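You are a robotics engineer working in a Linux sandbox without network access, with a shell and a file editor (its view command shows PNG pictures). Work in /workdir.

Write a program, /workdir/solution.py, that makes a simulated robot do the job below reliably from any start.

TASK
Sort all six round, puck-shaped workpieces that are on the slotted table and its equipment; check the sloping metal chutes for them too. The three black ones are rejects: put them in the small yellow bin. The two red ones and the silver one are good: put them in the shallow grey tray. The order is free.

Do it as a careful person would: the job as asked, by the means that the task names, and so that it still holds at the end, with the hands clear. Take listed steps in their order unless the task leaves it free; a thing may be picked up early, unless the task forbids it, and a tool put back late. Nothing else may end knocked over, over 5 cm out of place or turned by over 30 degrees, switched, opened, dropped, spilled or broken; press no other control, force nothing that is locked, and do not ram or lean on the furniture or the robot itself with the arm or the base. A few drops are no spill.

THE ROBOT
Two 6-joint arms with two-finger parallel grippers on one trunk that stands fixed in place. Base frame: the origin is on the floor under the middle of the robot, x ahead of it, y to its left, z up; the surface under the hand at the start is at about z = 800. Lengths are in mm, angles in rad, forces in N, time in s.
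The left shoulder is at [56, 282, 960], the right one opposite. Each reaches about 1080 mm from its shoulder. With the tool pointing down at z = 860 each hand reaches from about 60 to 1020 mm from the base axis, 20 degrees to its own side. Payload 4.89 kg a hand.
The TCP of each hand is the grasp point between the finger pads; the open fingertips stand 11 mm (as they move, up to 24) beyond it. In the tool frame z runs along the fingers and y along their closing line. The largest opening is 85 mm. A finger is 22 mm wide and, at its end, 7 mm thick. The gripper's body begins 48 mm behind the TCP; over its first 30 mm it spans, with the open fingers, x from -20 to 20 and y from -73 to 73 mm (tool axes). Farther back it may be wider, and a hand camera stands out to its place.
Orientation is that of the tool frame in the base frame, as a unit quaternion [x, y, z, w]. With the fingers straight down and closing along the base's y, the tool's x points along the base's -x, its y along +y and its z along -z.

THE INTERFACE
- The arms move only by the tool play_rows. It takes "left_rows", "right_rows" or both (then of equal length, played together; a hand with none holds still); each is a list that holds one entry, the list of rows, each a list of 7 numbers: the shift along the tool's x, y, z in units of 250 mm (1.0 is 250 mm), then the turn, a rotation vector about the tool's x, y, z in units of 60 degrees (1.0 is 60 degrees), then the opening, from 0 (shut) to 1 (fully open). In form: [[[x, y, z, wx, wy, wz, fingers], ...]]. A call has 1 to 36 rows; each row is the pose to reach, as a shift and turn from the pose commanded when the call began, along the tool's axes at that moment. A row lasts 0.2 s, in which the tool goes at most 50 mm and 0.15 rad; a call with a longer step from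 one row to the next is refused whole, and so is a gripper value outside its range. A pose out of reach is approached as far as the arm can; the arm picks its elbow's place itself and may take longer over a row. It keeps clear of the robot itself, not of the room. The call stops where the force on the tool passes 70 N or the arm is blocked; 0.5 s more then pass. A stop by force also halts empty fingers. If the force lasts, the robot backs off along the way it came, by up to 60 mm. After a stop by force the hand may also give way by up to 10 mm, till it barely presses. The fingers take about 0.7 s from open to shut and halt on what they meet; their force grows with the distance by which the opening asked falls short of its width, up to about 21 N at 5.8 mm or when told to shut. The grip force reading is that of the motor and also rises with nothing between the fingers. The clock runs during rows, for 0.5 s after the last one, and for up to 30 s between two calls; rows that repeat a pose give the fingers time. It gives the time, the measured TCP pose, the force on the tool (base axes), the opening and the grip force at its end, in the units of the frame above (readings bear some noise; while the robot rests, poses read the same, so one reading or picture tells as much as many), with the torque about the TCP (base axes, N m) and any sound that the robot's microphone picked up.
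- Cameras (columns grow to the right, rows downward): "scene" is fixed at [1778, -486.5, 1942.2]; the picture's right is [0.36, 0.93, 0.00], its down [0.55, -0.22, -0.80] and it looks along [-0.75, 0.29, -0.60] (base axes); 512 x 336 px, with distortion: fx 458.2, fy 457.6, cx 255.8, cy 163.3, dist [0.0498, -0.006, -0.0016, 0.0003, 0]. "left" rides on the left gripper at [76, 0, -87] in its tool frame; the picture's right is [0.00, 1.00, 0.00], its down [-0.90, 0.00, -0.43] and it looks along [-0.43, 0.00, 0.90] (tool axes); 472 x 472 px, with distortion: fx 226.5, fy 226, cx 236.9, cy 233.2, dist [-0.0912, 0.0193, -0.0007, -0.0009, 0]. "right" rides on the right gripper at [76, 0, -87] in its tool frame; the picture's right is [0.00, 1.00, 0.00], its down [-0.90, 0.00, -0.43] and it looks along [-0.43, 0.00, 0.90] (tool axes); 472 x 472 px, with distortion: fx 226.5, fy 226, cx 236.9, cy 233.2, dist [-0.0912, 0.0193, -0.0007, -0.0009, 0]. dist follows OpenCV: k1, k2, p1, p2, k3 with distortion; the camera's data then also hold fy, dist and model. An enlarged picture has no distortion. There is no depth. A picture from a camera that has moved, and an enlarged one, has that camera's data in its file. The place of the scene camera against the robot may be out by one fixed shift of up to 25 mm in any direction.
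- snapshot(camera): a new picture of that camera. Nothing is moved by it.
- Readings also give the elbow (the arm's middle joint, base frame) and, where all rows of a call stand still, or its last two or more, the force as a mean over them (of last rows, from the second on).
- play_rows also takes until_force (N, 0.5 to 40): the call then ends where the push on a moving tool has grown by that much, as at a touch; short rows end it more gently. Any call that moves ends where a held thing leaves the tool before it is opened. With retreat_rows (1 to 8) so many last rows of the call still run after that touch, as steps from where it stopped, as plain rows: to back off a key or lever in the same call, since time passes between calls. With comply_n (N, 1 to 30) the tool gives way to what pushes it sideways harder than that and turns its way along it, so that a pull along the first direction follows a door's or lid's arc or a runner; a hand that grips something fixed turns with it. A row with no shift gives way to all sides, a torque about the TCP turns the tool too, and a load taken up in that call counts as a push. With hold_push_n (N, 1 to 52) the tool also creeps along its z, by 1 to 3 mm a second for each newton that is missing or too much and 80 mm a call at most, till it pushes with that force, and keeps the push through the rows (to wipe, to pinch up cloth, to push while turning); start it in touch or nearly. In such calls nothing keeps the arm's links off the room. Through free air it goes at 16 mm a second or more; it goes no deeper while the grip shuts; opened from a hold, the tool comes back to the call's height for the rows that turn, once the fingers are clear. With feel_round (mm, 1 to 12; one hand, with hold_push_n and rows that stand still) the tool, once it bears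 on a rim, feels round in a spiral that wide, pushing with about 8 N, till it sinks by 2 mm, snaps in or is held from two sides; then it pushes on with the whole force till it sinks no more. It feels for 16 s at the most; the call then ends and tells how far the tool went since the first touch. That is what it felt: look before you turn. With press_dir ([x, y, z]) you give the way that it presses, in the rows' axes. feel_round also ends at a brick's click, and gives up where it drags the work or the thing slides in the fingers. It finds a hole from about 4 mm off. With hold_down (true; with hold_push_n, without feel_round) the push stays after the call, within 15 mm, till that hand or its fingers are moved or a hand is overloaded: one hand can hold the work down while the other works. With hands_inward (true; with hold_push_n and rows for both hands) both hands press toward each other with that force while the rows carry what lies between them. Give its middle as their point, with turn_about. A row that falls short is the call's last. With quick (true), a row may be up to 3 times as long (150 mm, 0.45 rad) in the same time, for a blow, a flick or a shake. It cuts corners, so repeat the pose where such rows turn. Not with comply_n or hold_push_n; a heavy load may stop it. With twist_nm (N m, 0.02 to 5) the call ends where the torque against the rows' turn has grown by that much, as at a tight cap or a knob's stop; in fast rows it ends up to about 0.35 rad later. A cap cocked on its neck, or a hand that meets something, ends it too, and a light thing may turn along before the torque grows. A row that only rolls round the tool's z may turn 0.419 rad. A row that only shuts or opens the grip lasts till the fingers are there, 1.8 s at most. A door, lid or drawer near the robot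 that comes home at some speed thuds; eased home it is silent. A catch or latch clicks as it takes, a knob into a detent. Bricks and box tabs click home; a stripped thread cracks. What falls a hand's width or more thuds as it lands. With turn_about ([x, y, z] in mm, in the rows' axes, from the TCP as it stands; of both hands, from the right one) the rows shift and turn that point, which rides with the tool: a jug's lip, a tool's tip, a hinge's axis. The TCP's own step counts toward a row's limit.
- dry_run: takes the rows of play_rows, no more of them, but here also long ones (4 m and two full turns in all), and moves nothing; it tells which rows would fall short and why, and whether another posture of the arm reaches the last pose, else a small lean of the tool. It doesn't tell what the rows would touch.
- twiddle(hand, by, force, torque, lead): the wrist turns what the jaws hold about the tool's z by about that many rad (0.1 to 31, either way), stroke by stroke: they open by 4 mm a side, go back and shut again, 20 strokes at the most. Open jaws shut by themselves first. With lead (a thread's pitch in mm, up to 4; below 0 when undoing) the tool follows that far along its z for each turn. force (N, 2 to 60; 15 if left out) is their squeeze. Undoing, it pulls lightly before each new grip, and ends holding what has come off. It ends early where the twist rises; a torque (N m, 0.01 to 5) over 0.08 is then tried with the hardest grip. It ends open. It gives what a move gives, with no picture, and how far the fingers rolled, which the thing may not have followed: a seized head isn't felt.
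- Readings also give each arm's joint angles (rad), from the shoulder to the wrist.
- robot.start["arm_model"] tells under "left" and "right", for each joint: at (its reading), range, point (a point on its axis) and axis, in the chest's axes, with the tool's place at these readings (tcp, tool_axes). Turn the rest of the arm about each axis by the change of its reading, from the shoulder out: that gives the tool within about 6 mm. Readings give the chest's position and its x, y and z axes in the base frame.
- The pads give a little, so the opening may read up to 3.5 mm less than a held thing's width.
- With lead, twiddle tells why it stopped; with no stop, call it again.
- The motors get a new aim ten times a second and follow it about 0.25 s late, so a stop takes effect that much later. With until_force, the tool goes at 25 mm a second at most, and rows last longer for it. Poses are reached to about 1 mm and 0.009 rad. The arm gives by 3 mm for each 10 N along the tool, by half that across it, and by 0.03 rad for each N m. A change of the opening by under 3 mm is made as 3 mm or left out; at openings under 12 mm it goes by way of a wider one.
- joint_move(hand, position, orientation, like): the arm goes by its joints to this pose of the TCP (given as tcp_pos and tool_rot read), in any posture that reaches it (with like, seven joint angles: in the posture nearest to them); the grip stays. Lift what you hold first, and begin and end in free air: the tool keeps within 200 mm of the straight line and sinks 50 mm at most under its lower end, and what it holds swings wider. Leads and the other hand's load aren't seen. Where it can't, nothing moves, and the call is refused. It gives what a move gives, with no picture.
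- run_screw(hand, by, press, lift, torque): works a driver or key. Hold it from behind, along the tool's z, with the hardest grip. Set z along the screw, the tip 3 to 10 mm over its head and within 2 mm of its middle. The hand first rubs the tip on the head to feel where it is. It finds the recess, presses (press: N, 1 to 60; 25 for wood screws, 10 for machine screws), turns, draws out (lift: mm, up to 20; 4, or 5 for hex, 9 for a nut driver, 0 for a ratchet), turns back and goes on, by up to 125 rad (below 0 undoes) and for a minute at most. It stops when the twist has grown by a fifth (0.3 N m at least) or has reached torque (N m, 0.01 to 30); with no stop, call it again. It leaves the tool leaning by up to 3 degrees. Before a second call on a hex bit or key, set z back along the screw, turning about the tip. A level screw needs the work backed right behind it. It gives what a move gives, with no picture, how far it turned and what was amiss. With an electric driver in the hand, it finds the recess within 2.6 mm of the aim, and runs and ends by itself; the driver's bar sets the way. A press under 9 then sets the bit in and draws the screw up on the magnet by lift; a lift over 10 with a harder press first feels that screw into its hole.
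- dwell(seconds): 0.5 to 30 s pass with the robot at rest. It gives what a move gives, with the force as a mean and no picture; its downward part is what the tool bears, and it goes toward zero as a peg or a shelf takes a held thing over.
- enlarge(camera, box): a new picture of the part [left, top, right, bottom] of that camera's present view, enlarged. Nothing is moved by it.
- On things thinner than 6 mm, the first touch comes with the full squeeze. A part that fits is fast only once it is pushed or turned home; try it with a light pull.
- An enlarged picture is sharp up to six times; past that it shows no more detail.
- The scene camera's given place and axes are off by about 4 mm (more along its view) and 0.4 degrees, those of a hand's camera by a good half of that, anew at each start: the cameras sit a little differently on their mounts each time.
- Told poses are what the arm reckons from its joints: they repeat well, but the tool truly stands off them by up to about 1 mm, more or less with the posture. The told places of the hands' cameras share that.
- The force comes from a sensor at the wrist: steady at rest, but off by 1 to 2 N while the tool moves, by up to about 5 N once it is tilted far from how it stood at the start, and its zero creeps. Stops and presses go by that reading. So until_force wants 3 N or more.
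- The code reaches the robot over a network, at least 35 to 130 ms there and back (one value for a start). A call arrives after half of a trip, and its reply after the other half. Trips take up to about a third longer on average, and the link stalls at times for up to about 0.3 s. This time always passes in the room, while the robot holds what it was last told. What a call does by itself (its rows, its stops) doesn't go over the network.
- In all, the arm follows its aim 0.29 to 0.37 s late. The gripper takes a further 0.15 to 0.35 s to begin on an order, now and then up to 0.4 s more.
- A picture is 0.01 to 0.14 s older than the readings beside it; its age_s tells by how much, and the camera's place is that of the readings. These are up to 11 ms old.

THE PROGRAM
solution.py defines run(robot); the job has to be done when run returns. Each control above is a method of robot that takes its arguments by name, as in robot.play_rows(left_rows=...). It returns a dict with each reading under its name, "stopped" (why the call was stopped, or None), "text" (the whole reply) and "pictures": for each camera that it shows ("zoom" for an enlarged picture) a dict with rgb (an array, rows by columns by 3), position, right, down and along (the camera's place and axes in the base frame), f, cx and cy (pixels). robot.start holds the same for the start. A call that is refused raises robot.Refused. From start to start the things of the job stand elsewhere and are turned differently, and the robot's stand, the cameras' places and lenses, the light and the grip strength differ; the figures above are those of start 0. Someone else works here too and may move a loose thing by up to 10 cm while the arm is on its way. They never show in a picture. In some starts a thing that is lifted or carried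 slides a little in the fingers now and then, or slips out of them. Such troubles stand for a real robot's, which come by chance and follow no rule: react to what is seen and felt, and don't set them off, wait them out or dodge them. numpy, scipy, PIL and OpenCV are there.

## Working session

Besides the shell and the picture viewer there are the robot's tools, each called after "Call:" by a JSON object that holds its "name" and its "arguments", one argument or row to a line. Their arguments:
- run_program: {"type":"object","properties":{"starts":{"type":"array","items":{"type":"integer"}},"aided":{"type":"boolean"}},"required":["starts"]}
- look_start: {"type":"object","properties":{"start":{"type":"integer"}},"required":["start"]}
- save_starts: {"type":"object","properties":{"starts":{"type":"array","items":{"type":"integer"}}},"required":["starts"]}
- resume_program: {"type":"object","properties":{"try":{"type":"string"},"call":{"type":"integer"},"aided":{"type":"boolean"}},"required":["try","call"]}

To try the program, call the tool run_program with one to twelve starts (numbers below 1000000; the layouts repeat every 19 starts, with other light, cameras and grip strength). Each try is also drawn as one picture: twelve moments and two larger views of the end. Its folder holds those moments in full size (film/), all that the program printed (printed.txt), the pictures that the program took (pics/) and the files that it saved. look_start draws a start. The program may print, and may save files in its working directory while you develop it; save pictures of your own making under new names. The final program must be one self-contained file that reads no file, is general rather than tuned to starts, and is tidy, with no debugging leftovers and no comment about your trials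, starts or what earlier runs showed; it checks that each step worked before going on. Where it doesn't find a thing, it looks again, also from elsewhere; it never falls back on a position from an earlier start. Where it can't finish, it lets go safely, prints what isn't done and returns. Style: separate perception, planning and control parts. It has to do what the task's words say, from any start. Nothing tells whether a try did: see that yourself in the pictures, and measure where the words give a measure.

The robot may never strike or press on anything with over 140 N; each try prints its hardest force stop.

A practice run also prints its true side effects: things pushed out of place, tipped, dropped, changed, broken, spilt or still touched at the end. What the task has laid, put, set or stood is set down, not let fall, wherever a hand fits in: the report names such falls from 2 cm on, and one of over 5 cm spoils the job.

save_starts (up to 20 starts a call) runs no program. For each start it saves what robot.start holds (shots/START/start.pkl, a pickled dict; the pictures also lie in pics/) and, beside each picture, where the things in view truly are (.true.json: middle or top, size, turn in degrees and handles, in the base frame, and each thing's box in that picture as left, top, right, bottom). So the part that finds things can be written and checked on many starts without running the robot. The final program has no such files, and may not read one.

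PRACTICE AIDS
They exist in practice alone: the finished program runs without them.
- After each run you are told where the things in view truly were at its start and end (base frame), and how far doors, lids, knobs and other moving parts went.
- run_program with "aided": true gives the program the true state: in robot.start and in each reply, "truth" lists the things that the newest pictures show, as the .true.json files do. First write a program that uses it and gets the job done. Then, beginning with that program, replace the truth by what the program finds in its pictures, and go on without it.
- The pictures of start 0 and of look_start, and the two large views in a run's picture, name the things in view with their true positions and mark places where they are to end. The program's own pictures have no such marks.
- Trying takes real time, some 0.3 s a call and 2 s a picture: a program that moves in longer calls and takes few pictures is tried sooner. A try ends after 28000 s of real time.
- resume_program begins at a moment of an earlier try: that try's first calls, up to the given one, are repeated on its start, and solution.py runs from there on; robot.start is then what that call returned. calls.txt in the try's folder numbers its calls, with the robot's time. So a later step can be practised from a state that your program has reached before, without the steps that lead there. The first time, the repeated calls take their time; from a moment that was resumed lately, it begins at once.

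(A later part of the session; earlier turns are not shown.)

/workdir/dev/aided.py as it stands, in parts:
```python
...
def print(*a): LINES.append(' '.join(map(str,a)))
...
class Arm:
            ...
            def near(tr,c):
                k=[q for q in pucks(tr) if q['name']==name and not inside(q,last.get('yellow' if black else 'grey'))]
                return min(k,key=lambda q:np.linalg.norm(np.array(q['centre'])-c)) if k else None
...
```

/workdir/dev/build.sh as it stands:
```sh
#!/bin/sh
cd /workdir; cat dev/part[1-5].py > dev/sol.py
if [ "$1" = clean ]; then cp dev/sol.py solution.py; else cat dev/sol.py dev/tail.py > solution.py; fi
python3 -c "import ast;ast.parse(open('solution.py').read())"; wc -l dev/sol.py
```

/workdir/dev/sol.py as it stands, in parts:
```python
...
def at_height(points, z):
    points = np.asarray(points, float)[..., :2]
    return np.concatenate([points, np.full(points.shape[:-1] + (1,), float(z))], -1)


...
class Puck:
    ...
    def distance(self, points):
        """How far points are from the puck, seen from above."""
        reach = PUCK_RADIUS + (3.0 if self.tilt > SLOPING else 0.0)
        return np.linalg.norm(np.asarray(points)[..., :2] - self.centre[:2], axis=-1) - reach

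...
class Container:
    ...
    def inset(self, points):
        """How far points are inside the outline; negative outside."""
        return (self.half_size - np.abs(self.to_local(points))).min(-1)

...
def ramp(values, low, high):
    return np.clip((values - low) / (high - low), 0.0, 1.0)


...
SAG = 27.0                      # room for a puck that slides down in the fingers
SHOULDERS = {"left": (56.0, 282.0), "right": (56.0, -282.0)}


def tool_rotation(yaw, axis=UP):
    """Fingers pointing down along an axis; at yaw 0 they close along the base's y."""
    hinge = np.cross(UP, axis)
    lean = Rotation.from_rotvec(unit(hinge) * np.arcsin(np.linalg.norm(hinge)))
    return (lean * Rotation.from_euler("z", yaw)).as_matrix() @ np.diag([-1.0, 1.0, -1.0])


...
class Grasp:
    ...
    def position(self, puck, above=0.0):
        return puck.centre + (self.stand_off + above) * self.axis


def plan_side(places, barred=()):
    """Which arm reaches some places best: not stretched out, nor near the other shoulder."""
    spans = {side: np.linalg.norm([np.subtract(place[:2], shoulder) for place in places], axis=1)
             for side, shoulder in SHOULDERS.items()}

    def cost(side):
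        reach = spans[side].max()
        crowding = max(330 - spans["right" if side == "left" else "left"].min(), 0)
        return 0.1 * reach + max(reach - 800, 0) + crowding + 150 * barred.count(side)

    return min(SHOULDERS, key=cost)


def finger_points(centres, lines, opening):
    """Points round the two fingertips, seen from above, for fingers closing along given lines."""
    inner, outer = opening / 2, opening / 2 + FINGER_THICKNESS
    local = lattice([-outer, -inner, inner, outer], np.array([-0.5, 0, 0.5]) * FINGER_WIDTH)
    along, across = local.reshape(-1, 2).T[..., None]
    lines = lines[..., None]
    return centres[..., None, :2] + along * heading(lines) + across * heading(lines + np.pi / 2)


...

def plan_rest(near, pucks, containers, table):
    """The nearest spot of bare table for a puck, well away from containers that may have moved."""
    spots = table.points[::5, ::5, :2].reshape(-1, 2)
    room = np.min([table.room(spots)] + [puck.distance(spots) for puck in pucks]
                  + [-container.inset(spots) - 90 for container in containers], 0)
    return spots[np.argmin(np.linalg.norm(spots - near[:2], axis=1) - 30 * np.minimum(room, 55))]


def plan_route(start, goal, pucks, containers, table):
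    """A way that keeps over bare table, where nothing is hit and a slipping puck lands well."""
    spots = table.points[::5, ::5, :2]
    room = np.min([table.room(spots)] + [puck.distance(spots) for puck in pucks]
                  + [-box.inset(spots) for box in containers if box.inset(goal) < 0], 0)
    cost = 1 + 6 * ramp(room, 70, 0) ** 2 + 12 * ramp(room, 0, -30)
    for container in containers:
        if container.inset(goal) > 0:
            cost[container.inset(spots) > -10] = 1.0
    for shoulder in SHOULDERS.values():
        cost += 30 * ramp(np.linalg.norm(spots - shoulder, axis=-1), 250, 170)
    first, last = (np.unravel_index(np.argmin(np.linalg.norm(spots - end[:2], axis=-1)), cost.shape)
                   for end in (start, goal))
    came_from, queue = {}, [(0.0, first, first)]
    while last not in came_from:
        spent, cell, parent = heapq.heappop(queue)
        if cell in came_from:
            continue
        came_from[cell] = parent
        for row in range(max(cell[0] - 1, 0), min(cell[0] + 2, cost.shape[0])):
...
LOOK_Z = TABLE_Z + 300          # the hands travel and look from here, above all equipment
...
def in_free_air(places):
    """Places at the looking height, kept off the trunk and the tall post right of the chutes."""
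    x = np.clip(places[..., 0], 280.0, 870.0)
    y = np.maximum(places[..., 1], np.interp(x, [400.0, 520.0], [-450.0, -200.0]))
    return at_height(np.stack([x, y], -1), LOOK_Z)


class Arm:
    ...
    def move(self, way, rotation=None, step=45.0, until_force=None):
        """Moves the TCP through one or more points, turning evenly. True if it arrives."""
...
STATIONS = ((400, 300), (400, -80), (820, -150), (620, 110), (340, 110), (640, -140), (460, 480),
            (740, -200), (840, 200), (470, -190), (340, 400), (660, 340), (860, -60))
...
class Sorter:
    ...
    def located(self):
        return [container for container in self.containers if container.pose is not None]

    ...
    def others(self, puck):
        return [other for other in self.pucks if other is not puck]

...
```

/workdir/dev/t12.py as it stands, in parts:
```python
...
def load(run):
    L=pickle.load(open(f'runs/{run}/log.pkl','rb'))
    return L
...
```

```bash
cd /workdir && cat dev/part5.py
```

```text
# ======================================================================================
# Control
# ======================================================================================

LOOK_Z = TABLE_Z + 300          # the hands travel and look from here, above all equipment
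PARKING = {"left": (300.0, 540.0), "right": (300.0, -450.0)}


def in_free_air(places):
    """Places at the looking height, kept off the trunk and the tall post right of the chutes."""
    x = np.clip(places[..., 0], 280.0, 870.0)
    y = np.maximum(places[..., 1], np.interp(x, [400.0, 520.0], [-450.0, -200.0]))
    return at_height(np.stack([x, y], -1), LOOK_Z)


class Arm:
    """One arm with its gripper, moved by poses in the base frame."""

    def __init__(self, robot, side):
        self.robot, self.side = robot, side
        self.opening = FULL_OPENING
        self.held_width = None
        self.stopped = False
        self._read(robot.start)
        self.camera = HandCamera(robot, self)

    @property
    def holding(self):
        return self.held_width is not None

    def move(self, way, rotation=None, step=45.0, until_force=None):
        """Moves the TCP through one or more points, turning evenly. True if it arrives."""
        points = np.vstack([self.position, way])
        run = np.r_[0.0, np.cumsum(np.linalg.norm(np.diff(points, axis=0), axis=1))]
        start = Rotation.from_matrix(self.rotation)
        end = start if rotation is None else Rotation.from_matrix(rotation)
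        turn = (start.inv() * end).as_rotvec()
        count = int(np.ceil(max(1.0, run[-1] / step, np.linalg.norm(turn) / 0.13)))
        shares = np.r_[np.arange(1, count + 1) / count, [] if until_force else [1.0, 1.0]]
        positions = np.transpose([np.interp(shares * run[-1], run, along) for along in points.T])
        rotations = start * Rotation.from_rotvec(shares[:, None] * turn)
        for first in range(0, len(shares), 36):
            part = slice(first, first + 36)
            turns = Rotation.from_matrix(self.rotation).inv() * rotations[part]
            self._play((positions[part] - self.position) @ self.rotation, turns.as_rotvec(), until_force)
            twist = (Rotation.from_matrix(self.rotation).inv() * rotations[part][-1]).magnitude()
            if self.stopped or twist > 0.06 or np.linalg.norm(positions[part][-1] - self.position) > 5:
                return False
        return True

    def fly(self, place):
        """Takes the empty hand up to the looking height and over to a place."""
        self.opening = FULL_OPENING
        way = in_free_air(np.linspace(self.position[:2], place[:2], 20))
        self.move(np.vstack([at_height(self.position, LOOK_Z), way]), tool_rotation(0.0))

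    def grip(self):
        """Shuts the fingers. True if they hold something of a puck's size."""
        self._set_opening(0.0)
        if 18 < self.width < 2 * PUCK_RADIUS + 4:
            self.held_width = self.width
        return self.holding

    def release(self, opening):
        self.held_width = None
        self._set_opening(opening)

    def _set_opening(self, opening):
        self.opening = opening
        self._play(np.zeros((1, 3)), np.zeros((1, 3)), None)

    def _play(self, shifts, turns, until_force):
        rows = np.c_[shifts / 250, turns / (np.pi / 3), np.full(len(shifts), self.opening / FULL_OPENING)]
        options = {"until_force": until_force} if until_force else {}
        reply = self.robot.play_rows(**{f"{self.side}_rows": [rows.tolist()]}, **options)
        self._read(reply)
        self.stopped = bool(reply["stopped"])
        if self.holding and ("left the tool" in str(reply["stopped"]) or self.width < self.held_width - 6):
            self.held_width = None

    def _read(self, reply):
        self.position = np.array(reply[f"{self.side}_tcp_pos"], float)
        self.rotation = Rotation.from_quat(reply[f"{self.side}_tool_rot"]).as_matrix()
        self.width = float(reply[f"{self.side}_grip_width"])


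class HandCamera:
    """Takes views with the camera of one hand."""

    def __init__(self, robot, arm):
        self.robot, self.arm = robot, arm
        picture = robot.start["pictures"][arm.side]
        self.size = np.shape(picture["rgb"])[1::-1]
        self._first_lens, self._first_pose = Lens(picture), (arm.position, arm.rotation)
        self._mount_error, self._white = None, None

    def look(self):
        return self._view(self._snapshot())

    def zoom(self, point, reach=100.0):
        """A close view of what lies within reach of a point."""
        local = (point + rings(UP, [reach], 12) - self.arm.position) @ self.arm.rotation
        position, rotation = self._first_pose
        pixels = self._first_lens.project(position + local @ rotation.T)
        return self._enlarge(pixels.min(0), pixels.max(0))

    def scan(self):
        """Two enlarged views that together show all that the fingers leave in sight."""
        size = 0.56 * np.array(self.size)
        return [self._enlarge((left, 0), size + (left, 0)) for left in (0, self.size[0] - size[0])]

    def _enlarge(self, low, high):
        box = np.clip([low, high], 0, np.array(self.size) - 1).astype(int)
        if np.diff(box, axis=0).min() < 24:
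            return self.look()
        if self._white is None:
            self.look()
        reply = self.robot.enlarge(camera=self.arm.side, box=box.ravel().tolist())
        return self._view(reply["pictures"]["zoom"])

    def _snapshot(self):
        return self.robot.snapshot(camera=self.arm.side)["pictures"][self.arm.side]

    def _view(self, picture):
        arm = self.arm
        parts = hand_parts(arm.position, arm.rotation, arm.width, arm.holding)
        if self._white is None:
            self._mount_error = mount_error(View(picture), arm.position, arm.rotation, arm.width)
            clear = View(picture, hand_parts=parts).clear > 0
            self._white = float(np.median(np.max(picture["rgb"], -1)[clear]))
        position = np.array(picture["position"]) - arm.rotation @ self._mount_error
        return View({**picture, "position": position}, self._white, parts)


# ======================================================================================
# The job
# ======================================================================================

# Places to look from: over the near table and the chutes first, then in between and farther out.
STATIONS = ((400, 300), (400, -80), (820, -150), (620, 110), (340, 110), (640, -140), (460, 480),
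            (740, -200), (840, 200), (470, -190), (340, 400), (660, 340), (860, -60))
MAX_SURVEYS = 45
MAX_TRANSFERS = 30
MAX_FAILURES = 5


class Sorter:
    """Keeps track of where things are, and moves the pucks one by one."""

    def __init__(self, robot):
        self.arms = {side: Arm(robot, side) for side in SHOULDERS}
        self.active = None
        self.table = TableMap()
        self.containers = [replace(container) for container in CONTAINERS]
        self.pucks = []
        self.stations = list(STATIONS)
        self.surveys = 0

    def sort(self):
        for _ in range(MAX_TRANSFERS):
            self.search()
            waiting = [puck for puck in self.unsorted()
                       if puck.failures < MAX_FAILURES and self.home(puck) in self.located()]
            if waiting:
                self.transfer(min(waiting, key=self.priority))
            elif all([self.check(container) for container in self.located()]):
                return

    def finish(self):
        """Leaves the hands empty and clear, and tells what is not done."""
        for side, arm in self.arms.items():
            arm.fly(PARKING[side])
        undone = [f"the {box.name} was not found" for box in self.containers if box.pose is None]
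        undone += [f"a {colour} workpiece was not found" for colour in self.missing()]
        undone += [f"a {puck.colour} workpiece is not in the {self.home(puck).name}"
                   for puck in self.unsorted()]
        print(f"Not done: {'; '.join(undone)}." if undone else "All six workpieces are sorted.")

    # ---- What is known ----

    def home(self, puck):
        return next(container for container in self.containers if puck.colour in container.colours)

    def located(self):
        return [container for container in self.containers if container.pose is not None]

    def unsorted(self):
        return [puck for puck in self.pucks if not self.home(puck).holds(puck)]

    def missing(self):
        known = Counter(puck.colour for puck in self.pucks)
        return list((Counter(PUCK_COUNT) - known).elements())

    def others(self, puck):
        return [other for other in self.pucks if other is not puck]

    def priority(self, puck):
        """A puck on a slope comes after the one that it rests against; arms change seldom."""
        side = plan_side([puck.centre, self.home(puck).pose], puck.barred_arms)
        return puck.failures, puck.tilt > SLOPING, side != self.active, puck.centre[0]

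    def lose(self, pucks, place):
        """Forgets pucks, and has the next search go from a place outward."""
        self.pucks = [puck for puck in self.pucks if puck not in pucks]
        around = [place[:2] + offset for offset in ((50, 0), (-20, 90), (110, -90))]
        self.stations = around + sorted(STATIONS, key=lambda spot: np.linalg.norm(spot - place[:2]))

    def take_arm(self, places, barred=()):
        """The arm best placed for some places, with the other one parked."""
        chosen = plan_side(places, barred)
        for side, arm in self.arms.items():
            if chosen not in (side, self.active):
                arm.fly(PARKING[side])
        self.active = chosen
        return self.arms[chosen]

    # ---- Looking ----

    def search(self):
        """Goes from place to place till nothing is missing, following ever fainter leads."""
        leads = []
        while self.missing() or len(self.located()) < len(self.containers):
            leads = [(lead, view) for lead, view in leads if lead.colour in self.missing()
                     and not any(in_line(view, lead, puck) for puck in self.pucks)]
            leads.sort(key=lambda pair: pair[0].score)
            least = np.interp(len(STATIONS) - len(self.stations), [2, 3, 10], [0.55, 0.42, 0.32])
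            if leads and leads[-1][0].score > least:
                place = leads.pop()[0].centre
                self.inspect(self.take_arm([place]), place)
                leads = [pair for pair in leads if pair[0].distance(place) > 0]
            elif self.stations and self.surveys < MAX_SURVEYS:
                leads += self.survey(self.stations.pop(0))
            else:
                return

    def survey(self, station):
        """Looks for the containers from one place, and gives leads to pucks with their views."""
        self.surveys += 1
        arm = self.take_arm([station])
        arm.fly(station)
        view = arm.camera.look()
        self.table.add(view)
        for container in self.containers:
            if container.pose is None:
                container.pose = find_container(view, container)
        return [(lead, part) for part in (arm.camera.scan() if self.missing() else [])
                for lead in puck_leads([part], WORK_AREA, [TABLE_Z + 20], 10)]

    def inspect(self, arm, place):
        """Measures the pucks at a place from two sides, and brings what is known up to date."""
        first = in_free_air(place + (-10, -70, 0))
        views = []
        for eye in sorted([first, first + (0, 130, 0)], key=lambda eye: abs(eye - arm.position)[1]):
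            arm.fly(eye)
            views.append(arm.camera.zoom(place))
        found = identify_pucks(views, place)
        for puck in list(self.pucks):
            same = [seen for seen in found if seen.overlaps(puck) and seen.colour == puck.colour]
            if same:
                puck.centre, puck.axis = same[0].centre, same[0].axis
            elif puck.distance(place) < -10:
                self.lose([puck], place)
        for seen in found:
            if seen.colour in self.missing() and not any(map(seen.overlaps, self.pucks)):
                self.pucks.append(seen)

    def check(self, container, arm=None):
        """Measures a container and its contents from above. True if all is as expected."""
        place = at_height(container.pose, container.rim_z)
        contents = [puck for puck in self.pucks if container.holds(puck)]
        arm = arm or self.take_arm([place])
        arm.fly(place + (50, 0, 0))
        view = arm.camera.zoom(place, np.hypot(*container.half_size) + 20)
        container.pose = fit_container(view, container, container.pose)
        container.checked = is_container(view, container, container.pose)
        if not container.checked:
            container.pose = None
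            self.lose(contents, place)
            return False
        for puck in contents:
            centre = sight_puck(view, puck)
            if centre is None:
                self.lose([puck], place)
            else:
                puck.centre = centre
        return all(puck in self.pucks and container.holds(puck) for puck in contents)

    # ---- Handling ----

    def transfer(self, puck):
        """Takes one puck to its container; whatever goes wrong, the hand ends empty."""
        container = self.home(puck)
        if not container.checked and not self.check(container):
            return
        arm = self.take_arm([puck.centre, container.pose], puck.barred_arms)
        if puck.failures or puck.tilt > SLOPING:
            self.inspect(arm, puck.centre)
        if puck not in self.unsorted():
            return
        grasp = plan_grasp(puck, self.others(puck), self.located(), self.table)
        if not self.pick(arm, puck, grasp):
            puck.failures += 1
            return
        container.checked = False
        spot, yaw = plan_berth(container, list(filter(container.holds, self.others(puck))))
        if (self.carry(arm, puck, grasp, spot, yaw)
                and (puck.failures > 1 or container_in_place(arm.camera.look(), container))
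                and self.set_down(arm, puck, grasp, container.floor_z)):
            self.check(container, arm)
        elif not (arm.holding and self.put_aside(arm, puck, grasp)):
            self.lose([puck], arm.position)

    def pick(self, arm, puck, grasp):
        """Grips a puck after a last look at it. If it cannot, the hand draws back empty."""
        arm.fly(grasp.position(puck, 130))
        arm.opening = GRASP_OPENING
        if not (arm.move(grasp.position(puck, 130), grasp.rotation)
                and arm.move(grasp.position(puck, 50), grasp.rotation, 10, until_force=8)):
            puck.barred_yaws.append(grasp.yaw)
            puck.barred_arms += [] if arm.stopped else [arm.side]
            return False
        centre = sight_puck(arm.camera.zoom(puck.centre), puck)
        if centre is None:
            return False
        puck.centre = centre
        way_in = [grasp.position(puck, 35), grasp.position(puck)]
        if not arm.move(way_in, grasp.rotation, 5, until_force=6):
            puck.barred_yaws.append(grasp.yaw)
            short = (arm.position - grasp.position(puck)) @ grasp.axis + 3
            if len(puck.barred_yaws) < 3 or short > 8:
                arm.move(arm.position + 50 * grasp.axis, step=15)
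                return False
            arm.move(grasp.position(puck, short), step=5)
        if arm.grip():
            lift = max(22.0, CARRY_Z - puck.foot_z)
            if arm.move(arm.position + lift * grasp.axis, step=10, until_force=20) and arm.holding:
                return True
        arm.release(GRASP_OPENING)
        arm.move(grasp.position(puck, 60), step=15)
        return False

    def carry(self, arm, puck, grasp, spot, yaw):
        """Takes a held puck over a spot; wherever the table is not bare it goes by touch."""
        lowest = 0.0
        for _ in range(3):
            route = plan_route(arm.position, spot, self.others(puck), self.located(), self.table)
            way = np.c_[route, np.maximum(plan_heights(route, self.located()) + grasp.hang, lowest)]
            room = np.max([self.table.room(route)]
                          + [container.inset(route) + 50 for container in self.located()], 0)
            free = int(np.argmax(np.append(room[:-1], 1.0) > 0))
            way_out = np.maximum(way[:free + 1], [-np.inf, -np.inf, arm.position[2]])
            arrived = free == 0 or arm.move(way_out, tool_rotation(grasp.yaw), 10, until_force=8)
            if arrived and arm.holding:
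                touch = 8 if room[free:].min() < -30 else None
                arrived = arm.move(way[free:], tool_rotation(yaw), 30, until_force=touch)
            if arrived or not arm.holding:
                return arm.holding
            if not arm.stopped:
                puck.barred_arms.append(arm.side)
                return False
            lowest = arm.position[2] + 25
            arm.move(at_height(arm.position, lowest), step=10)
        return False

    def set_down(self, arm, puck, grasp, floor_z):
        """Lowers a held puck till it stands on the floor below and lets go. False if it cannot."""
        above, contact = arm.position, at_height(arm.position, floor_z + grasp.hang)
        landed = arm.move(contact + 15 * UP, step=10, until_force=6) and arm.holding
        if landed:
            arm.move(contact - 10 * UP, step=2, until_force=4)
            landed = arm.stopped and arm.holding
        if landed:
            arm.release(RELEASE_OPENING)
            puck.axis = UP if puck.tilt < LYING else arm.rotation @ grasp.rotation.T @ puck.axis
            puck.centre = at_height(contact, floor_z + grasp.hang - grasp.stand_off)
            puck.barred_yaws.clear()
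        arm.move(above, step=15)
        return landed

    def put_aside(self, arm, puck, grasp):
        """Sets a puck that cannot be delivered on the table. False if its place is not known."""
        puck.failures += 1
        taken = []
        while arm.holding and len(taken) < 3:
            spot = plan_rest(arm.position, self.others(puck) + taken, self.located(), self.table)
            if self.carry(arm, puck, grasp, spot, 0.0) and self.set_down(arm, puck, grasp, TABLE_Z):
                return True
            taken.append(replace(puck, centre=at_height(spot, TABLE_Z)))
        if arm.holding:
            arm.move(at_height(arm.position, TABLE_Z + grasp.hang - 5), step=3, until_force=4)
            arm.release(GRASP_OPENING)
            arm.move(arm.position + 50 * UP, step=15)
        return False


def run(robot):
    sorter = Sorter(robot)
    sorter.sort()
    sorter.finish()
```

```bash
cd /workdir && ls runs | tail -8; ls runs/011_start37 | head; grep -v '^      #' runs/011_start37/lines.txt | cut -c1-190 | sed -n 1,400p | grep -n -i 'short' | head -20; cat dev/tail.py
```

```text
009_start0
009_start5
010_start8
011_start13
011_start24
011_start37
011_start6
012_start37
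calls.txt
film
film.png
lines.txt
log.pkl
pics
printed.txt
solution.py
56:      SHORT of [339.1, 384.6, 881.2]
61:      SHORT of [310.0, 580.0, 881.2]
65:      SHORT of [390.0, 580.0, 881.2]
69:      SHORT of [680.0, 310.0, 881.2]
74:      SHORT of [300.0, -450.0, 1100.0]
75:      SHORT of [697.5, 276.9, 1100.0]
80:      SHORT of [638.6, 335.8, 1100.0]
81:      SHORT of [638.6, 205.8, 1100.0]
110:      SHORT of [350.0, 61.2, 958.3]
114:      SHORT of [411.0, -61.7, 1100.0]
119:      SHORT of [411.0, -61.7, 1100.0]
123:      SHORT of [300.0, -450.0, 1100.0]
124:      SHORT of [341.0, 28.3, 1100.0]
128:      SHORT of [471.0, -151.7, 1100.0]
132:      SHORT of [400.0, -80.0, 1100.0]
136:      SHORT of [470.0, -190.0, 1100.0]
140:      SHORT of [300.0, -450.0, 1100.0]
145:      SHORT of [411.0, -60.9, 1100.0]
150:      SHORT of [411.0, -60.9, 1100.0]
154:      SHORT of [300.0, -450.0, 1100.0]


# ---- development logging ----
import pickle as _pk, time as _tm, traceback as _tb
_L=[]; _P=[]
def _say(*a): _L.append(' '.join(map(str,a)))
def _f(x):
    if isinstance(x,Puck): return f"<{x.colour} {np.round(x.centre,1).tolist()} t{np.degrees(x.tilt):.0f} s{x.score:.2f}>"
    if isinstance(x,Container): return f"<{x.name} {None if x.pose is None else np.round(x.pose*[1,1,57.3],1).tolist()}>"
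    if isinstance(x,View): return f"v{getattr(x,'idx','')}"
    if isinstance(x,Arm): return x.side
    if isinstance(x,Grasp): return f"<yaw {np.degrees(x.yaw):.0f}>"
    if isinstance(x,np.ndarray): return str(np.round(x,1).tolist()) if x.size<7 else f"arr{x.shape}"
    if isinstance(x,(list,tuple)): return '['+', '.join(map(_f,x))+']'
    if isinstance(x,(Sorter,TableMap,HandCamera)): return ''
    if isinstance(x,float): return f"{x:.2f}"
    return str(x)
def _trace(owner,name,pre=False,args=True):
    f=getattr(owner,name) if owner else globals()[name]
    def g(*a,**k):
        sa=' '.join(_f(x) for x in a) if args else ''
        if pre: _say('>>',name,sa)
        r=f(*a,**k)
        if not pre or r is not None: _say('  ',name,'' if pre else sa,'=',_f(r))
        return r
    if owner: setattr(owner,name,g)
    else: globals()[name]=g
for _n in ('inspect','check','transfer','pick','carry','set_down','put_aside','lose'): _trace(Sorter,_n,True)
_sv=Sorter.survey
def _survey(s,st):
    _say('>> survey',_f(np.array(st))); return _sv(s,st)
Sorter.survey=_survey
for _n in ('puck_leads','plan_grasp','plan_berth','plan_rest','mount_error'): _trace(None,_n,args=False)
_ip=is_puck
def is_puck(views,p,*a):
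    r=_ip(views,p,*a)
    if p.score<.3: return r
    pass; face=p.top+rings(p.axis,[9,11,13,15],24)
    _say('     is_puck',_f(p),f'con {contrast(views,p.centre[None])[0]:.2f} plain {np.mean([v.edginess(face) for v in views]):.2f}',bool(r)); return r
for _n in ('identify_pucks','sight_puck','find_container','container_in_place','is_container'): _trace(None,_n)
class _Proxy:
    def __init__(s,r): s.r=r; s.start=r.start; s.Refused=r.Refused; s.truth=None; s.n=0; s.seen=set()
    def _pic(s,rep):
        s.n+=1; t=rep.get('truth'); s.truth=t['things'] if isinstance(t,dict) else t
        now={(t['name'][:6],tuple(t.get('centre',t.get('top'))[:3]),t.get('tilt'),t.get('yaw') if 'tray' in t['name'] else None) for t in s.truth or [] if 'work' in t['name'] or 'tray' in t['name']}
        if now-s.seen: _say('      TRUTH',sorted(now-s.seen,key=str))
        s.seen|=now
        return rep
    def snapshot(s,**k): return s._pic(s.r.snapshot(**k))
    def enlarge(s,**k): return s._pic(s.r.enlarge(**k))
    def play_rows(s,**k):
        rep=s.r.play_rows(**k); s.n+=1; side='left' if 'left_rows' in k else 'right'
        _say(f"      #{s.n} t{rep['t']} {side[0]} n{len(k[side+'_rows'][0])} {rep[side+'_tcp_pos']} w{rep[side+'_grip_width']} F{rep[side+'_ft_force']}",'STOP '+rep['stopped'][:60] if rep['stopped'] else '')
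        return rep
_mv=Arm.move
def _move(s,way,*a,**k):
    r=_mv(s,way,*a,**k)
    if not r and not s.stopped: _say('      SHORT of',_f(np.vstack([way])[-1]))
    return r
Arm.move=_move
_vw=HandCamera._view
def _view(s,pic):
    v=_vw(s,pic); v.idx=len(_P); a=s.arm
    _P.append(dict(pic={**pic,'position':v.eye},white=v.white,p=a.position,R=a.rotation,w=a.width,holding=a.holding,side=a.side,truth=s.robot.truth,tag=str(v.idx),call=s.robot.n))
    return v
HandCamera._view=_view
_run=run
def run(robot):
    t0=_tm.process_time(); p=_Proxy(robot)
    try: _run(p)
    except Exception: _say(_tb.format_exc()); raise
    finally:
        _pk.dump(_P,open('log.pkl','wb')); open('lines.txt','w').write('\n'.join(_L))
        c=lambda k:sum(k in l for l in _L)
        print(f"calls {p.n} pics {len(_P)} cpu {_tm.process_time()-t0:.0f} surveys {c('>> survey')} inspects {c('>> inspect')} picks {c('>> pick')} lost {c('>> lose')} aside {c('>> put_aside')} short {c('SHORT')} slips {c('left the tool')}")
```

```bash
cd /workdir && python3 - <<'E'
import pickle,numpy as np
np.set_printoptions(precision=2,suppress=True,linewidth=160)
s=pickle.load(open('shots/0/start.pkl','rb'))
for side in ('left','right'):
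    m=s['arm_model'][side]
    print(side,{k:v for k,v in m.items() if k!='joints'} if isinstance(m,dict) else '')
    for j in m['joints'] if 'joints' in m else m: print('  ',j)
E
cat dev/t14.py
```

```text
left {'at': [0.02827, 0.23806, 0.0, 1.40359, 1.64113, 1.5708, 0.02827], 'range': [[-2.96706, 2.96706], [-1.65806, 1.95477], [0.0, 0.0], [0.03491, 2.86234], [-1.15192, 4.76475], [-2.96706, 2.96706], [-3.05433, 3.05433]], 'point': [[60.0, 420.0, 0.0], [56.1, 282.1, 0.0], [56.1, 282.1, 0.0], [160.0, 410.2, 413.0], [550.9, 399.1, 385.3], [547.3, 272.2, 385.3], [647.2, 269.4, 285.2]], 'axis': [[0.0, 0.0, -1.0], [0.0282, 0.9996, 0.0], [0.0, 0.0, 0.0], [0.0282, 0.9996, 0.0], [-0.0282, -0.9996, 0.0], [0.9996, -0.0282, -0.0005], [0.0005, 0.0, 1.0]], 'slides': [False, False, False, False, False, False, False], 'tcp': [647.1, 269.3, 143.2], 'tool_axes': [[-1.0, -0.0001, 0.0005], [-0.0001, 1.0, 0.0], [-0.0005, 0.0, -1.0]]}
   at
   range
   point
   axis
   slides
   tcp
   tool_axes
right {'at': [0.22934, 0.06109, 0.0, 1.54287, 1.60343, 1.57045, 0.22969], 'range': [[-2.96706, 2.96706], [-1.65806, 1.95477], [0.0, 0.0], [0.03491, 2.86234], [-1.15192, 4.76475], [-2.96706, 2.96706], [-3.05433, 3.05433]], 'point': [[60.0, -420.0, 0.0], [28.6, -285.6, 0.0], [28.6, -285.6, 0.0], [83.7, -407.3, 424.2], [465.2, -318.3, 411.2], [436.3, -194.6, 411.2], [533.7, -171.8, 311.2]], 'axis': [[0.0, 0.0, 1.0], [-0.2272, 0.9738, 0.0], [0.0, 0.0, 0.0], [-0.2272, 0.9738, 0.0], [0.2272, -0.9738, 0.0], [-0.9738, -0.2272, 0.0005], [-0.0006, 0.0002, -1.0]], 'slides': [False, False, False, False, False, False, False], 'tcp': [533.6, -171.8, 169.1], 'tool_axes': [[-1.0, 0.0004, 0.0006], [0.0004, 1.0, 0.0002], [-0.0006, 0.0002, -1.0]]}
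   at
   range
   point
   axis
   slides
   tcp
   tool_axes
import json,numpy as np
S={'l':(56,282),'r':(56,-282)}
for s in range(19):
    th={}
    for c in ['scene','left','right']:
        for t in json.load(open(f'shots/{s}/pics/000_{c}.true.json'))['things']:
            th[(t['name'],tuple(t.get('centre',t.get('top'))))]=t
    B=[k[1] for k in th if 'yellow' in k[0]]; T=[k[1] for k in th if 'grey stock' in k[0]]
    out=[]
    for k in sorted(th):
        if 'workpiece' not in k[0]: continue
        g=(B if 'black' in k[0] else T)
        if not g: continue
        d={a:[int(np.linalg.norm(np.subtract(p[:2],S['r' if a=='l' else 'l']))) for p in (k[1],g[0])] for a in 'lr'}
        reach={a:max(np.linalg.norm(np.subtract(p[:2],S[a])) for p in (k[1],g[0])) for a in 'lr'}
        cost={a:max(reach[a]-800,0)+max(330-min(d[a]),0)+.1*reach[a] for a in 'lr'}
        a=min(cost,key=cost.get); out.append(f"{k[0][:1]}:{a}{min(d[a])}/{reach[a]:.0f}")
    print(s,B[:1],T[:1],' '.join(out))
```

```bash
cd /workdir && cat > dev/t21.py <<'E'
import json,numpy as np
S={'l':(60,420),'r':(60,-420)}
for s in range(19):
    th={}
    for c in ['scene','left','right']:
        for t in json.load(open(f'shots/{s}/pics/000_{c}.true.json'))['things']:
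            th[(t['name'],tuple(t.get('centre',t.get('top'))))]=t
    B=[k[1] for k in th if 'yellow' in k[0]]; T=[k[1] for k in th if 'grey stock' in k[0]]
    out=[f"{k[0][:1]}({k[1][0]:.0f},{k[1][1]:.0f})" for k in sorted(th) if 'workpiece' in k[0]]
    f=lambda L:' '.join(f"({b[0]:.0f},{b[1]:.0f})" for b in L[:1])
    print(s,'B',f(B),'T',f(T),' '.join(out))
E
python3 dev/t21.py; cat runs/012_start37/printed.txt | cut -c1-260 | head -30
```

```text
0 B (361,-191) T (340,374) b(229,204) b(822,-273) b(822,-230) r(236,34) r(412,-6) s(295,222)
1 B (420,-172) T (340,250) b(298,81) b(822,-223) b(822,-180) r(347,-4) r(461,49) s(266,-74)
2 B (376,-137) T (282,300) b(362,75) b(822,-223) b(822,-180) r(258,134) r(362,143) s(257,51)
3 B (488,-5) T (390,501) b(356,270) b(872,-173) b(872,-131) r(298,146) r(477,172) s(365,-25)
4 B (320,-45) T (405,350) b(384,92) b(822,-173) b(822,-131) r(230,112) r(458,109) s(311,73)
5 B (282,29) T (340,432) b(469,49) b(822,-223) b(822,-180) r(327,250) r(449,247) s(226,230)
6 B (403,-213) T (340,336) b(354,136) b(822,-273) b(822,-230) r(229,60) r(255,-5) s(261,-96)
7 B (479,-64) T (356,300) b(499,278) b(872,-223) b(872,-180) r(328,103) r(481,166) s(433,100)
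8 B (411,-110) T (340,274) b(233,-73) b(822,-173) b(822,-131) r(233,26) r(359,95) s(314,10)
9 B (365,-125) T (340,409) b(270,216) b(822,-273) b(822,-231) r(241,35) r(386,85) s(228,135)
10 B (310,-7) T (340,407) b(425,198) b(822,-223) b(822,-180) r(327,223) r(437,8) s(251,221)
11 B (396,-83) T (340,388) b(471,282) b(822,-223) b(822,-181) r(320,179) r(431,142) s(245,-11)
12 B (314,-208) T (298,250) b(442,7) b(822,-273) b(822,-231) r(445,202) r(449,-199) s(312,67)
13 B (439,-49) T (340,416) b(436,247) b(822,-173) b(822,-130) r(317,18) r(387,108) s(275,115)
14 B (329,-28) T (340,399) b(425,241) b(822,-173) b(822,-131) r(292,188) r(461,-31) s(320,86)
15 B (401,-187) T (340,313) b(236,-33) b(822,-273) b(822,-231) r(374,119) r(458,212) s(460,-30)
16 B (410,-87) T (390,466) b(343,283) b(872,-223) b(872,-181) r(414,67) r(470,145) s(328,128)
17 B (314,-20) T (390,290) b(479,120) b(872,-173) b(872,-131) r(389,131) r(512,2) s(495,-104)
18 B (364,-60) T (340,322) b(414,43) b(822,-273) b(822,-231) r(241,116) r(242,-102) s(351,62)
t: 117.2
left_tcp_pos: [300.3, 540.9, 1100.3]
left_tool_rot: [0.0, 1.0, 0.0, 0.0]
left_ft_force: [-0.2, -0.2, -0.2]
left_mean force: [-0.31, -0.23, -0.1]
left_wrist_torque: [0.05, -0.04, 0.02]
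left_grip_width: 85.2
left_gripper_force: 0.0
left_joint angles: [-0.988, -0.648, 0.0, 2.108, 1.461, 1.571, -0.988]
left_elbow: [-75.0, 202.1, 1299.0]
right_tcp_pos: [647.5, 277.1, 879.0]
right_tool_rot: [0.001, 1.0, 0.002, 0.002]
right_ft_force: [0.1, -0.2, -0.5]
right_mean force: [0.08, -0.49, -0.21]
right_wrist_torque: [0.06, 0.02, -0.03]
right_grip_width: 54.4
right_gripper_force: 0.0
right_joint angles: [0.723, 1.339, 0.0, 0.07, 1.414, 1.571, 0.724]
right_elbow: [365.9, -140.9, 1058.0]
right joints allow a turn about the tool's z of: [2.269, -3.665]
chest position: [0.2, -0.1, 960.0]
chest axes: [[1.0, 0.0, 0.0], [0.0, 1.0, 0.0], [0.0, 0.0, 1.0]]
(647, 277, 1000) right hand would fall short: row 2, 3, 4, 5, 6 (row 2: joint 3 at its end (1 is at the shoulder); short by 21.0 mm and 0.0 rad; no clear posture reaches the last pose from here; it does with the tool turned by [0.524, 0.0, 0.0] rad about the b
(600, 200, 880) every row is in reach
(700, 200, 880) every row is in reach
(500, 100, 880) every row is in reach
(400, -80, 1100) every row is in reach
```

```bash
cd /workdir && python3 - <<'E'
p='dev/part4.py'; s=open(p).read()
s=s.replace('''SHOULDERS = {"left": (56.0, 282.0), "right": (56.0, -282.0)}
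''','''ARM_BASES = {"left": (60.0, 420.0), "right": (60.0, -420.0)}
OTHER_SHOULDERS = {"left": (149.0, -314.0), "right": (141.0, 308.0)}    # of the parked arm
''')
old=s[s.index('def plan_side('):s.index('def finger_points(')]
new='''def span(side, places):
    return np.linalg.norm(np.asarray(places)[..., :2] - ARM_BASES[side], axis=-1)


def within_reach(side, places):
    """Places drawn in toward an arm's base, as far as it takes to keep the elbow bent."""
    reach = np.interp(places[..., 2], [880.0, 1000.0, 1100.0], [893.0, 859.0, 814.0])
    share = np.minimum(reach / span(side, places), 1.0)[..., None]
    return at_height(share * places[..., :2] + (1 - share) * ARM_BASES[side], places[..., 2])


def strain(side, places):
    """By how much places are too far out for an arm, too close in, or near the other shoulder."""
    own = span(side, places)
    other = np.linalg.norm(np.asarray(places)[..., :2] - OTHER_SHOULDERS[side], axis=-1)
    return np.maximum(own - 870, 0) + np.maximum(260 - own, 0) + np.maximum(260 - other, 0)


def plan_side(places, barred=()):
    """Which arm reaches some places best; it is the first of them that counts most."""
    def cost(side):
        strains = strain(side, places)
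        return (0.1 * span(side, places).max() + strains.max() + 0.5 * strains[0]
                + 150 * barred.count(side))

    places = [place[:2] for place in places]
    return min(ARM_BASES, key=cost)


'''
s=s.replace(old,new)
old=s[s.index('def plan_rest('):s.index('def plan_route(')]
new='''def plan_rest(near, pucks, containers, table):
    """A spot of bare table that both arms reach, well away from containers that may have moved."""
    spots = table.points[::5, ::5, :2].reshape(-1, 2)
    room = np.min([table.room(spots)] + [puck.distance(spots) for puck in pucks]
                  + [-container.inset(spots) - 90 for container in containers], 0)
    cost = np.linalg.norm(spots - near[:2], axis=1) - 30 * np.minimum(room, 55)
    return spots[np.argmin(cost + 30 * sum(strain(side, spots) for side in ARM_BASES))]


'''
s=s.replace(old,new)
s=s.replace("def plan_route(start, goal,","def plan_route(side, start, goal,")
s=s.replace('''    for shoulder in SHOULDERS.values():
        cost += 30 * ramp(np.linalg.norm(spots - shoulder, axis=-1), 250, 170)
''','''    cost += 0.4 * strain(side, spots)
''')
open(p,'w').write(s)
p='dev/part5.py'; s=open(p).read()
s=s.replace('"left": (300.0, 540.0)','"left": (450.0, 540.0)')
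s=s.replace('''        way = in_free_air(np.linspace(self.position[:2], place[:2], 20))
        self.move(np.vstack([at_height(self.position, LOOK_Z), way]), tool_rotation(0.0))
''','''        rise = np.linspace(self.position, at_height(self.position, LOOK_Z), 8)
        way = in_free_air(np.linspace(self.position[:2], place[:2], 20))
        self.move(within_reach(self.side, np.vstack([rise, way])), tool_rotation(0.0))
''')
s=s.replace("for side in SHOULDERS}","for side in ARM_BASES}")
s=s.replace("plan_route(arm.position, spot, self.others(puck), self.located(), self.table)","plan_route(arm.side, arm.position, spot, self.others(puck), self.located(),\n                               self.table)")
open(p,'w').write(s)
E
grep -n "SHOULDERS" dev/part*.py; grep -n -A6 "def at_height" dev/part1.py; sh dev/build.sh
cat > dev/t14.py <<'E'
import json,sys,numpy as np
sys.path.insert(0,'dev')
from sol import *
for s in range(19):
    th={}
    for c in ['scene','left','right']:
        for t in json.load(open(f'shots/{s}/pics/000_{c}.true.json'))['things']:
            th[(t['name'],tuple(t.get('centre',t.get('top'))))]=t
    B=[k[1] for k in th if 'yellow' in k[0]]; T=[k[1] for k in th if 'grey stock' in k[0]]
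    out=[]
    for k in sorted(th):
        if 'workpiece' not in k[0]: continue
        g=(B if 'black' in k[0] else T)
        P=np.array([k[1],g[0]]); a=plan_side(P)
        out.append(f"{k[0][:1]}:{a[0]}{strain(a,P).max():.0f}/{span(a,P).max():.0f}")
    print(s,' '.join(out),'| B',plan_side([B[0]])[0],'T',plan_side([T[0]])[0])
print([plan_side([s])[0] for s in STATIONS])
E
python3 dev/t14.py
```

```text
dev/part4.py:11:OTHER_SHOULDERS = {"left": (149.0, -314.0), "right": (141.0, 308.0)}    # of the parked arm
dev/part4.py:50:    other = np.linalg.norm(np.asarray(places)[..., :2] - OTHER_SHOULDERS[side], axis=-1)
46:def at_height(points, z):
47-    points = np.asarray(points, float)[..., :2]
48-    return np.concatenate([points, np.full(points.shape[:-1] + (1,), float(z))], -1)
49-
50-
51-def lattice(*ticks):
52-    return np.stack(np.meshgrid(*ticks, indexing="ij"), -1).astype(float)
1167 dev/sol.py
0 b:l15/681 b:r0/776 b:r0/785 r:l0/424 r:l0/553 s:l0/307 | B r T l
1 b:r0/555 b:r0/787 b:r0/799 r:l0/512 r:l0/546 s:l0/535 | B r T l
2 b:r0/580 b:r0/787 b:r0/799 r:l8/348 r:l8/410 s:l8/418 | B r T l
3 b:l0/603 b:r0/849 b:r0/862 r:l0/363 r:l0/485 s:l0/539 | B r T l
4 b:l0/533 b:r0/801 b:r0/815 r:l0/352 r:l0/505 s:l0/428 | B r T l
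5 b:l0/552 b:r0/787 b:r0/799 r:l0/317 r:l0/426 s:l8/280 | B l T l
6 b:r0/629 b:r0/776 b:r0/785 r:l0/398 r:l0/468 s:l15/554 | B r T l
7 b:l0/640 b:r0/836 b:r0/847 r:l0/415 r:l0/492 s:l0/491 | B r T l
8 b:r0/468 b:r0/801 b:r0/815 r:l0/430 r:l0/442 s:l0/482 | B r T l
9 b:l0/625 b:r0/776 b:r0/785 r:l0/425 r:l0/467 s:l0/331 | B r T l
10 b:l0/495 b:r0/787 b:r0/799 r:l0/332 r:l0/558 s:l0/280 | B r T l
11 b:l0/605 b:r0/787 b:r0/799 r:l0/355 r:l0/464 s:l0/469 | B r T l
12 b:r0/573 b:r0/776 b:r0/785 r:l0/442 r:l0/731 s:l0/434 | B r T l
13 b:l0/603 b:r0/801 b:r0/815 r:l0/477 r:l0/452 s:l0/373 | B r T l
14 b:l0/523 b:r0/801 b:r0/815 r:l0/328 r:l0/603 s:l0/423 | B r T l
15 b:r0/425 b:r0/776 b:r0/785 r:l0/435 r:l0/449 s:l0/602 | B r T l
16 b:l0/616 b:r0/836 b:r0/846 r:l0/500 r:l0/494 s:l0/396 | B r T l
17 b:l0/515 b:r0/849 b:r0/862 r:l0/438 r:l0/616 s:l0/681 | B r T l
18 b:l0/568 b:r0/776 b:r0/785 r:l0/354 r:l28/553 s:l0/461 | B r T l
['l', 'r', 'r', 'l', 'l', 'r', 'l', 'r', 'l', 'r', 'l', 'l', 'r']
```

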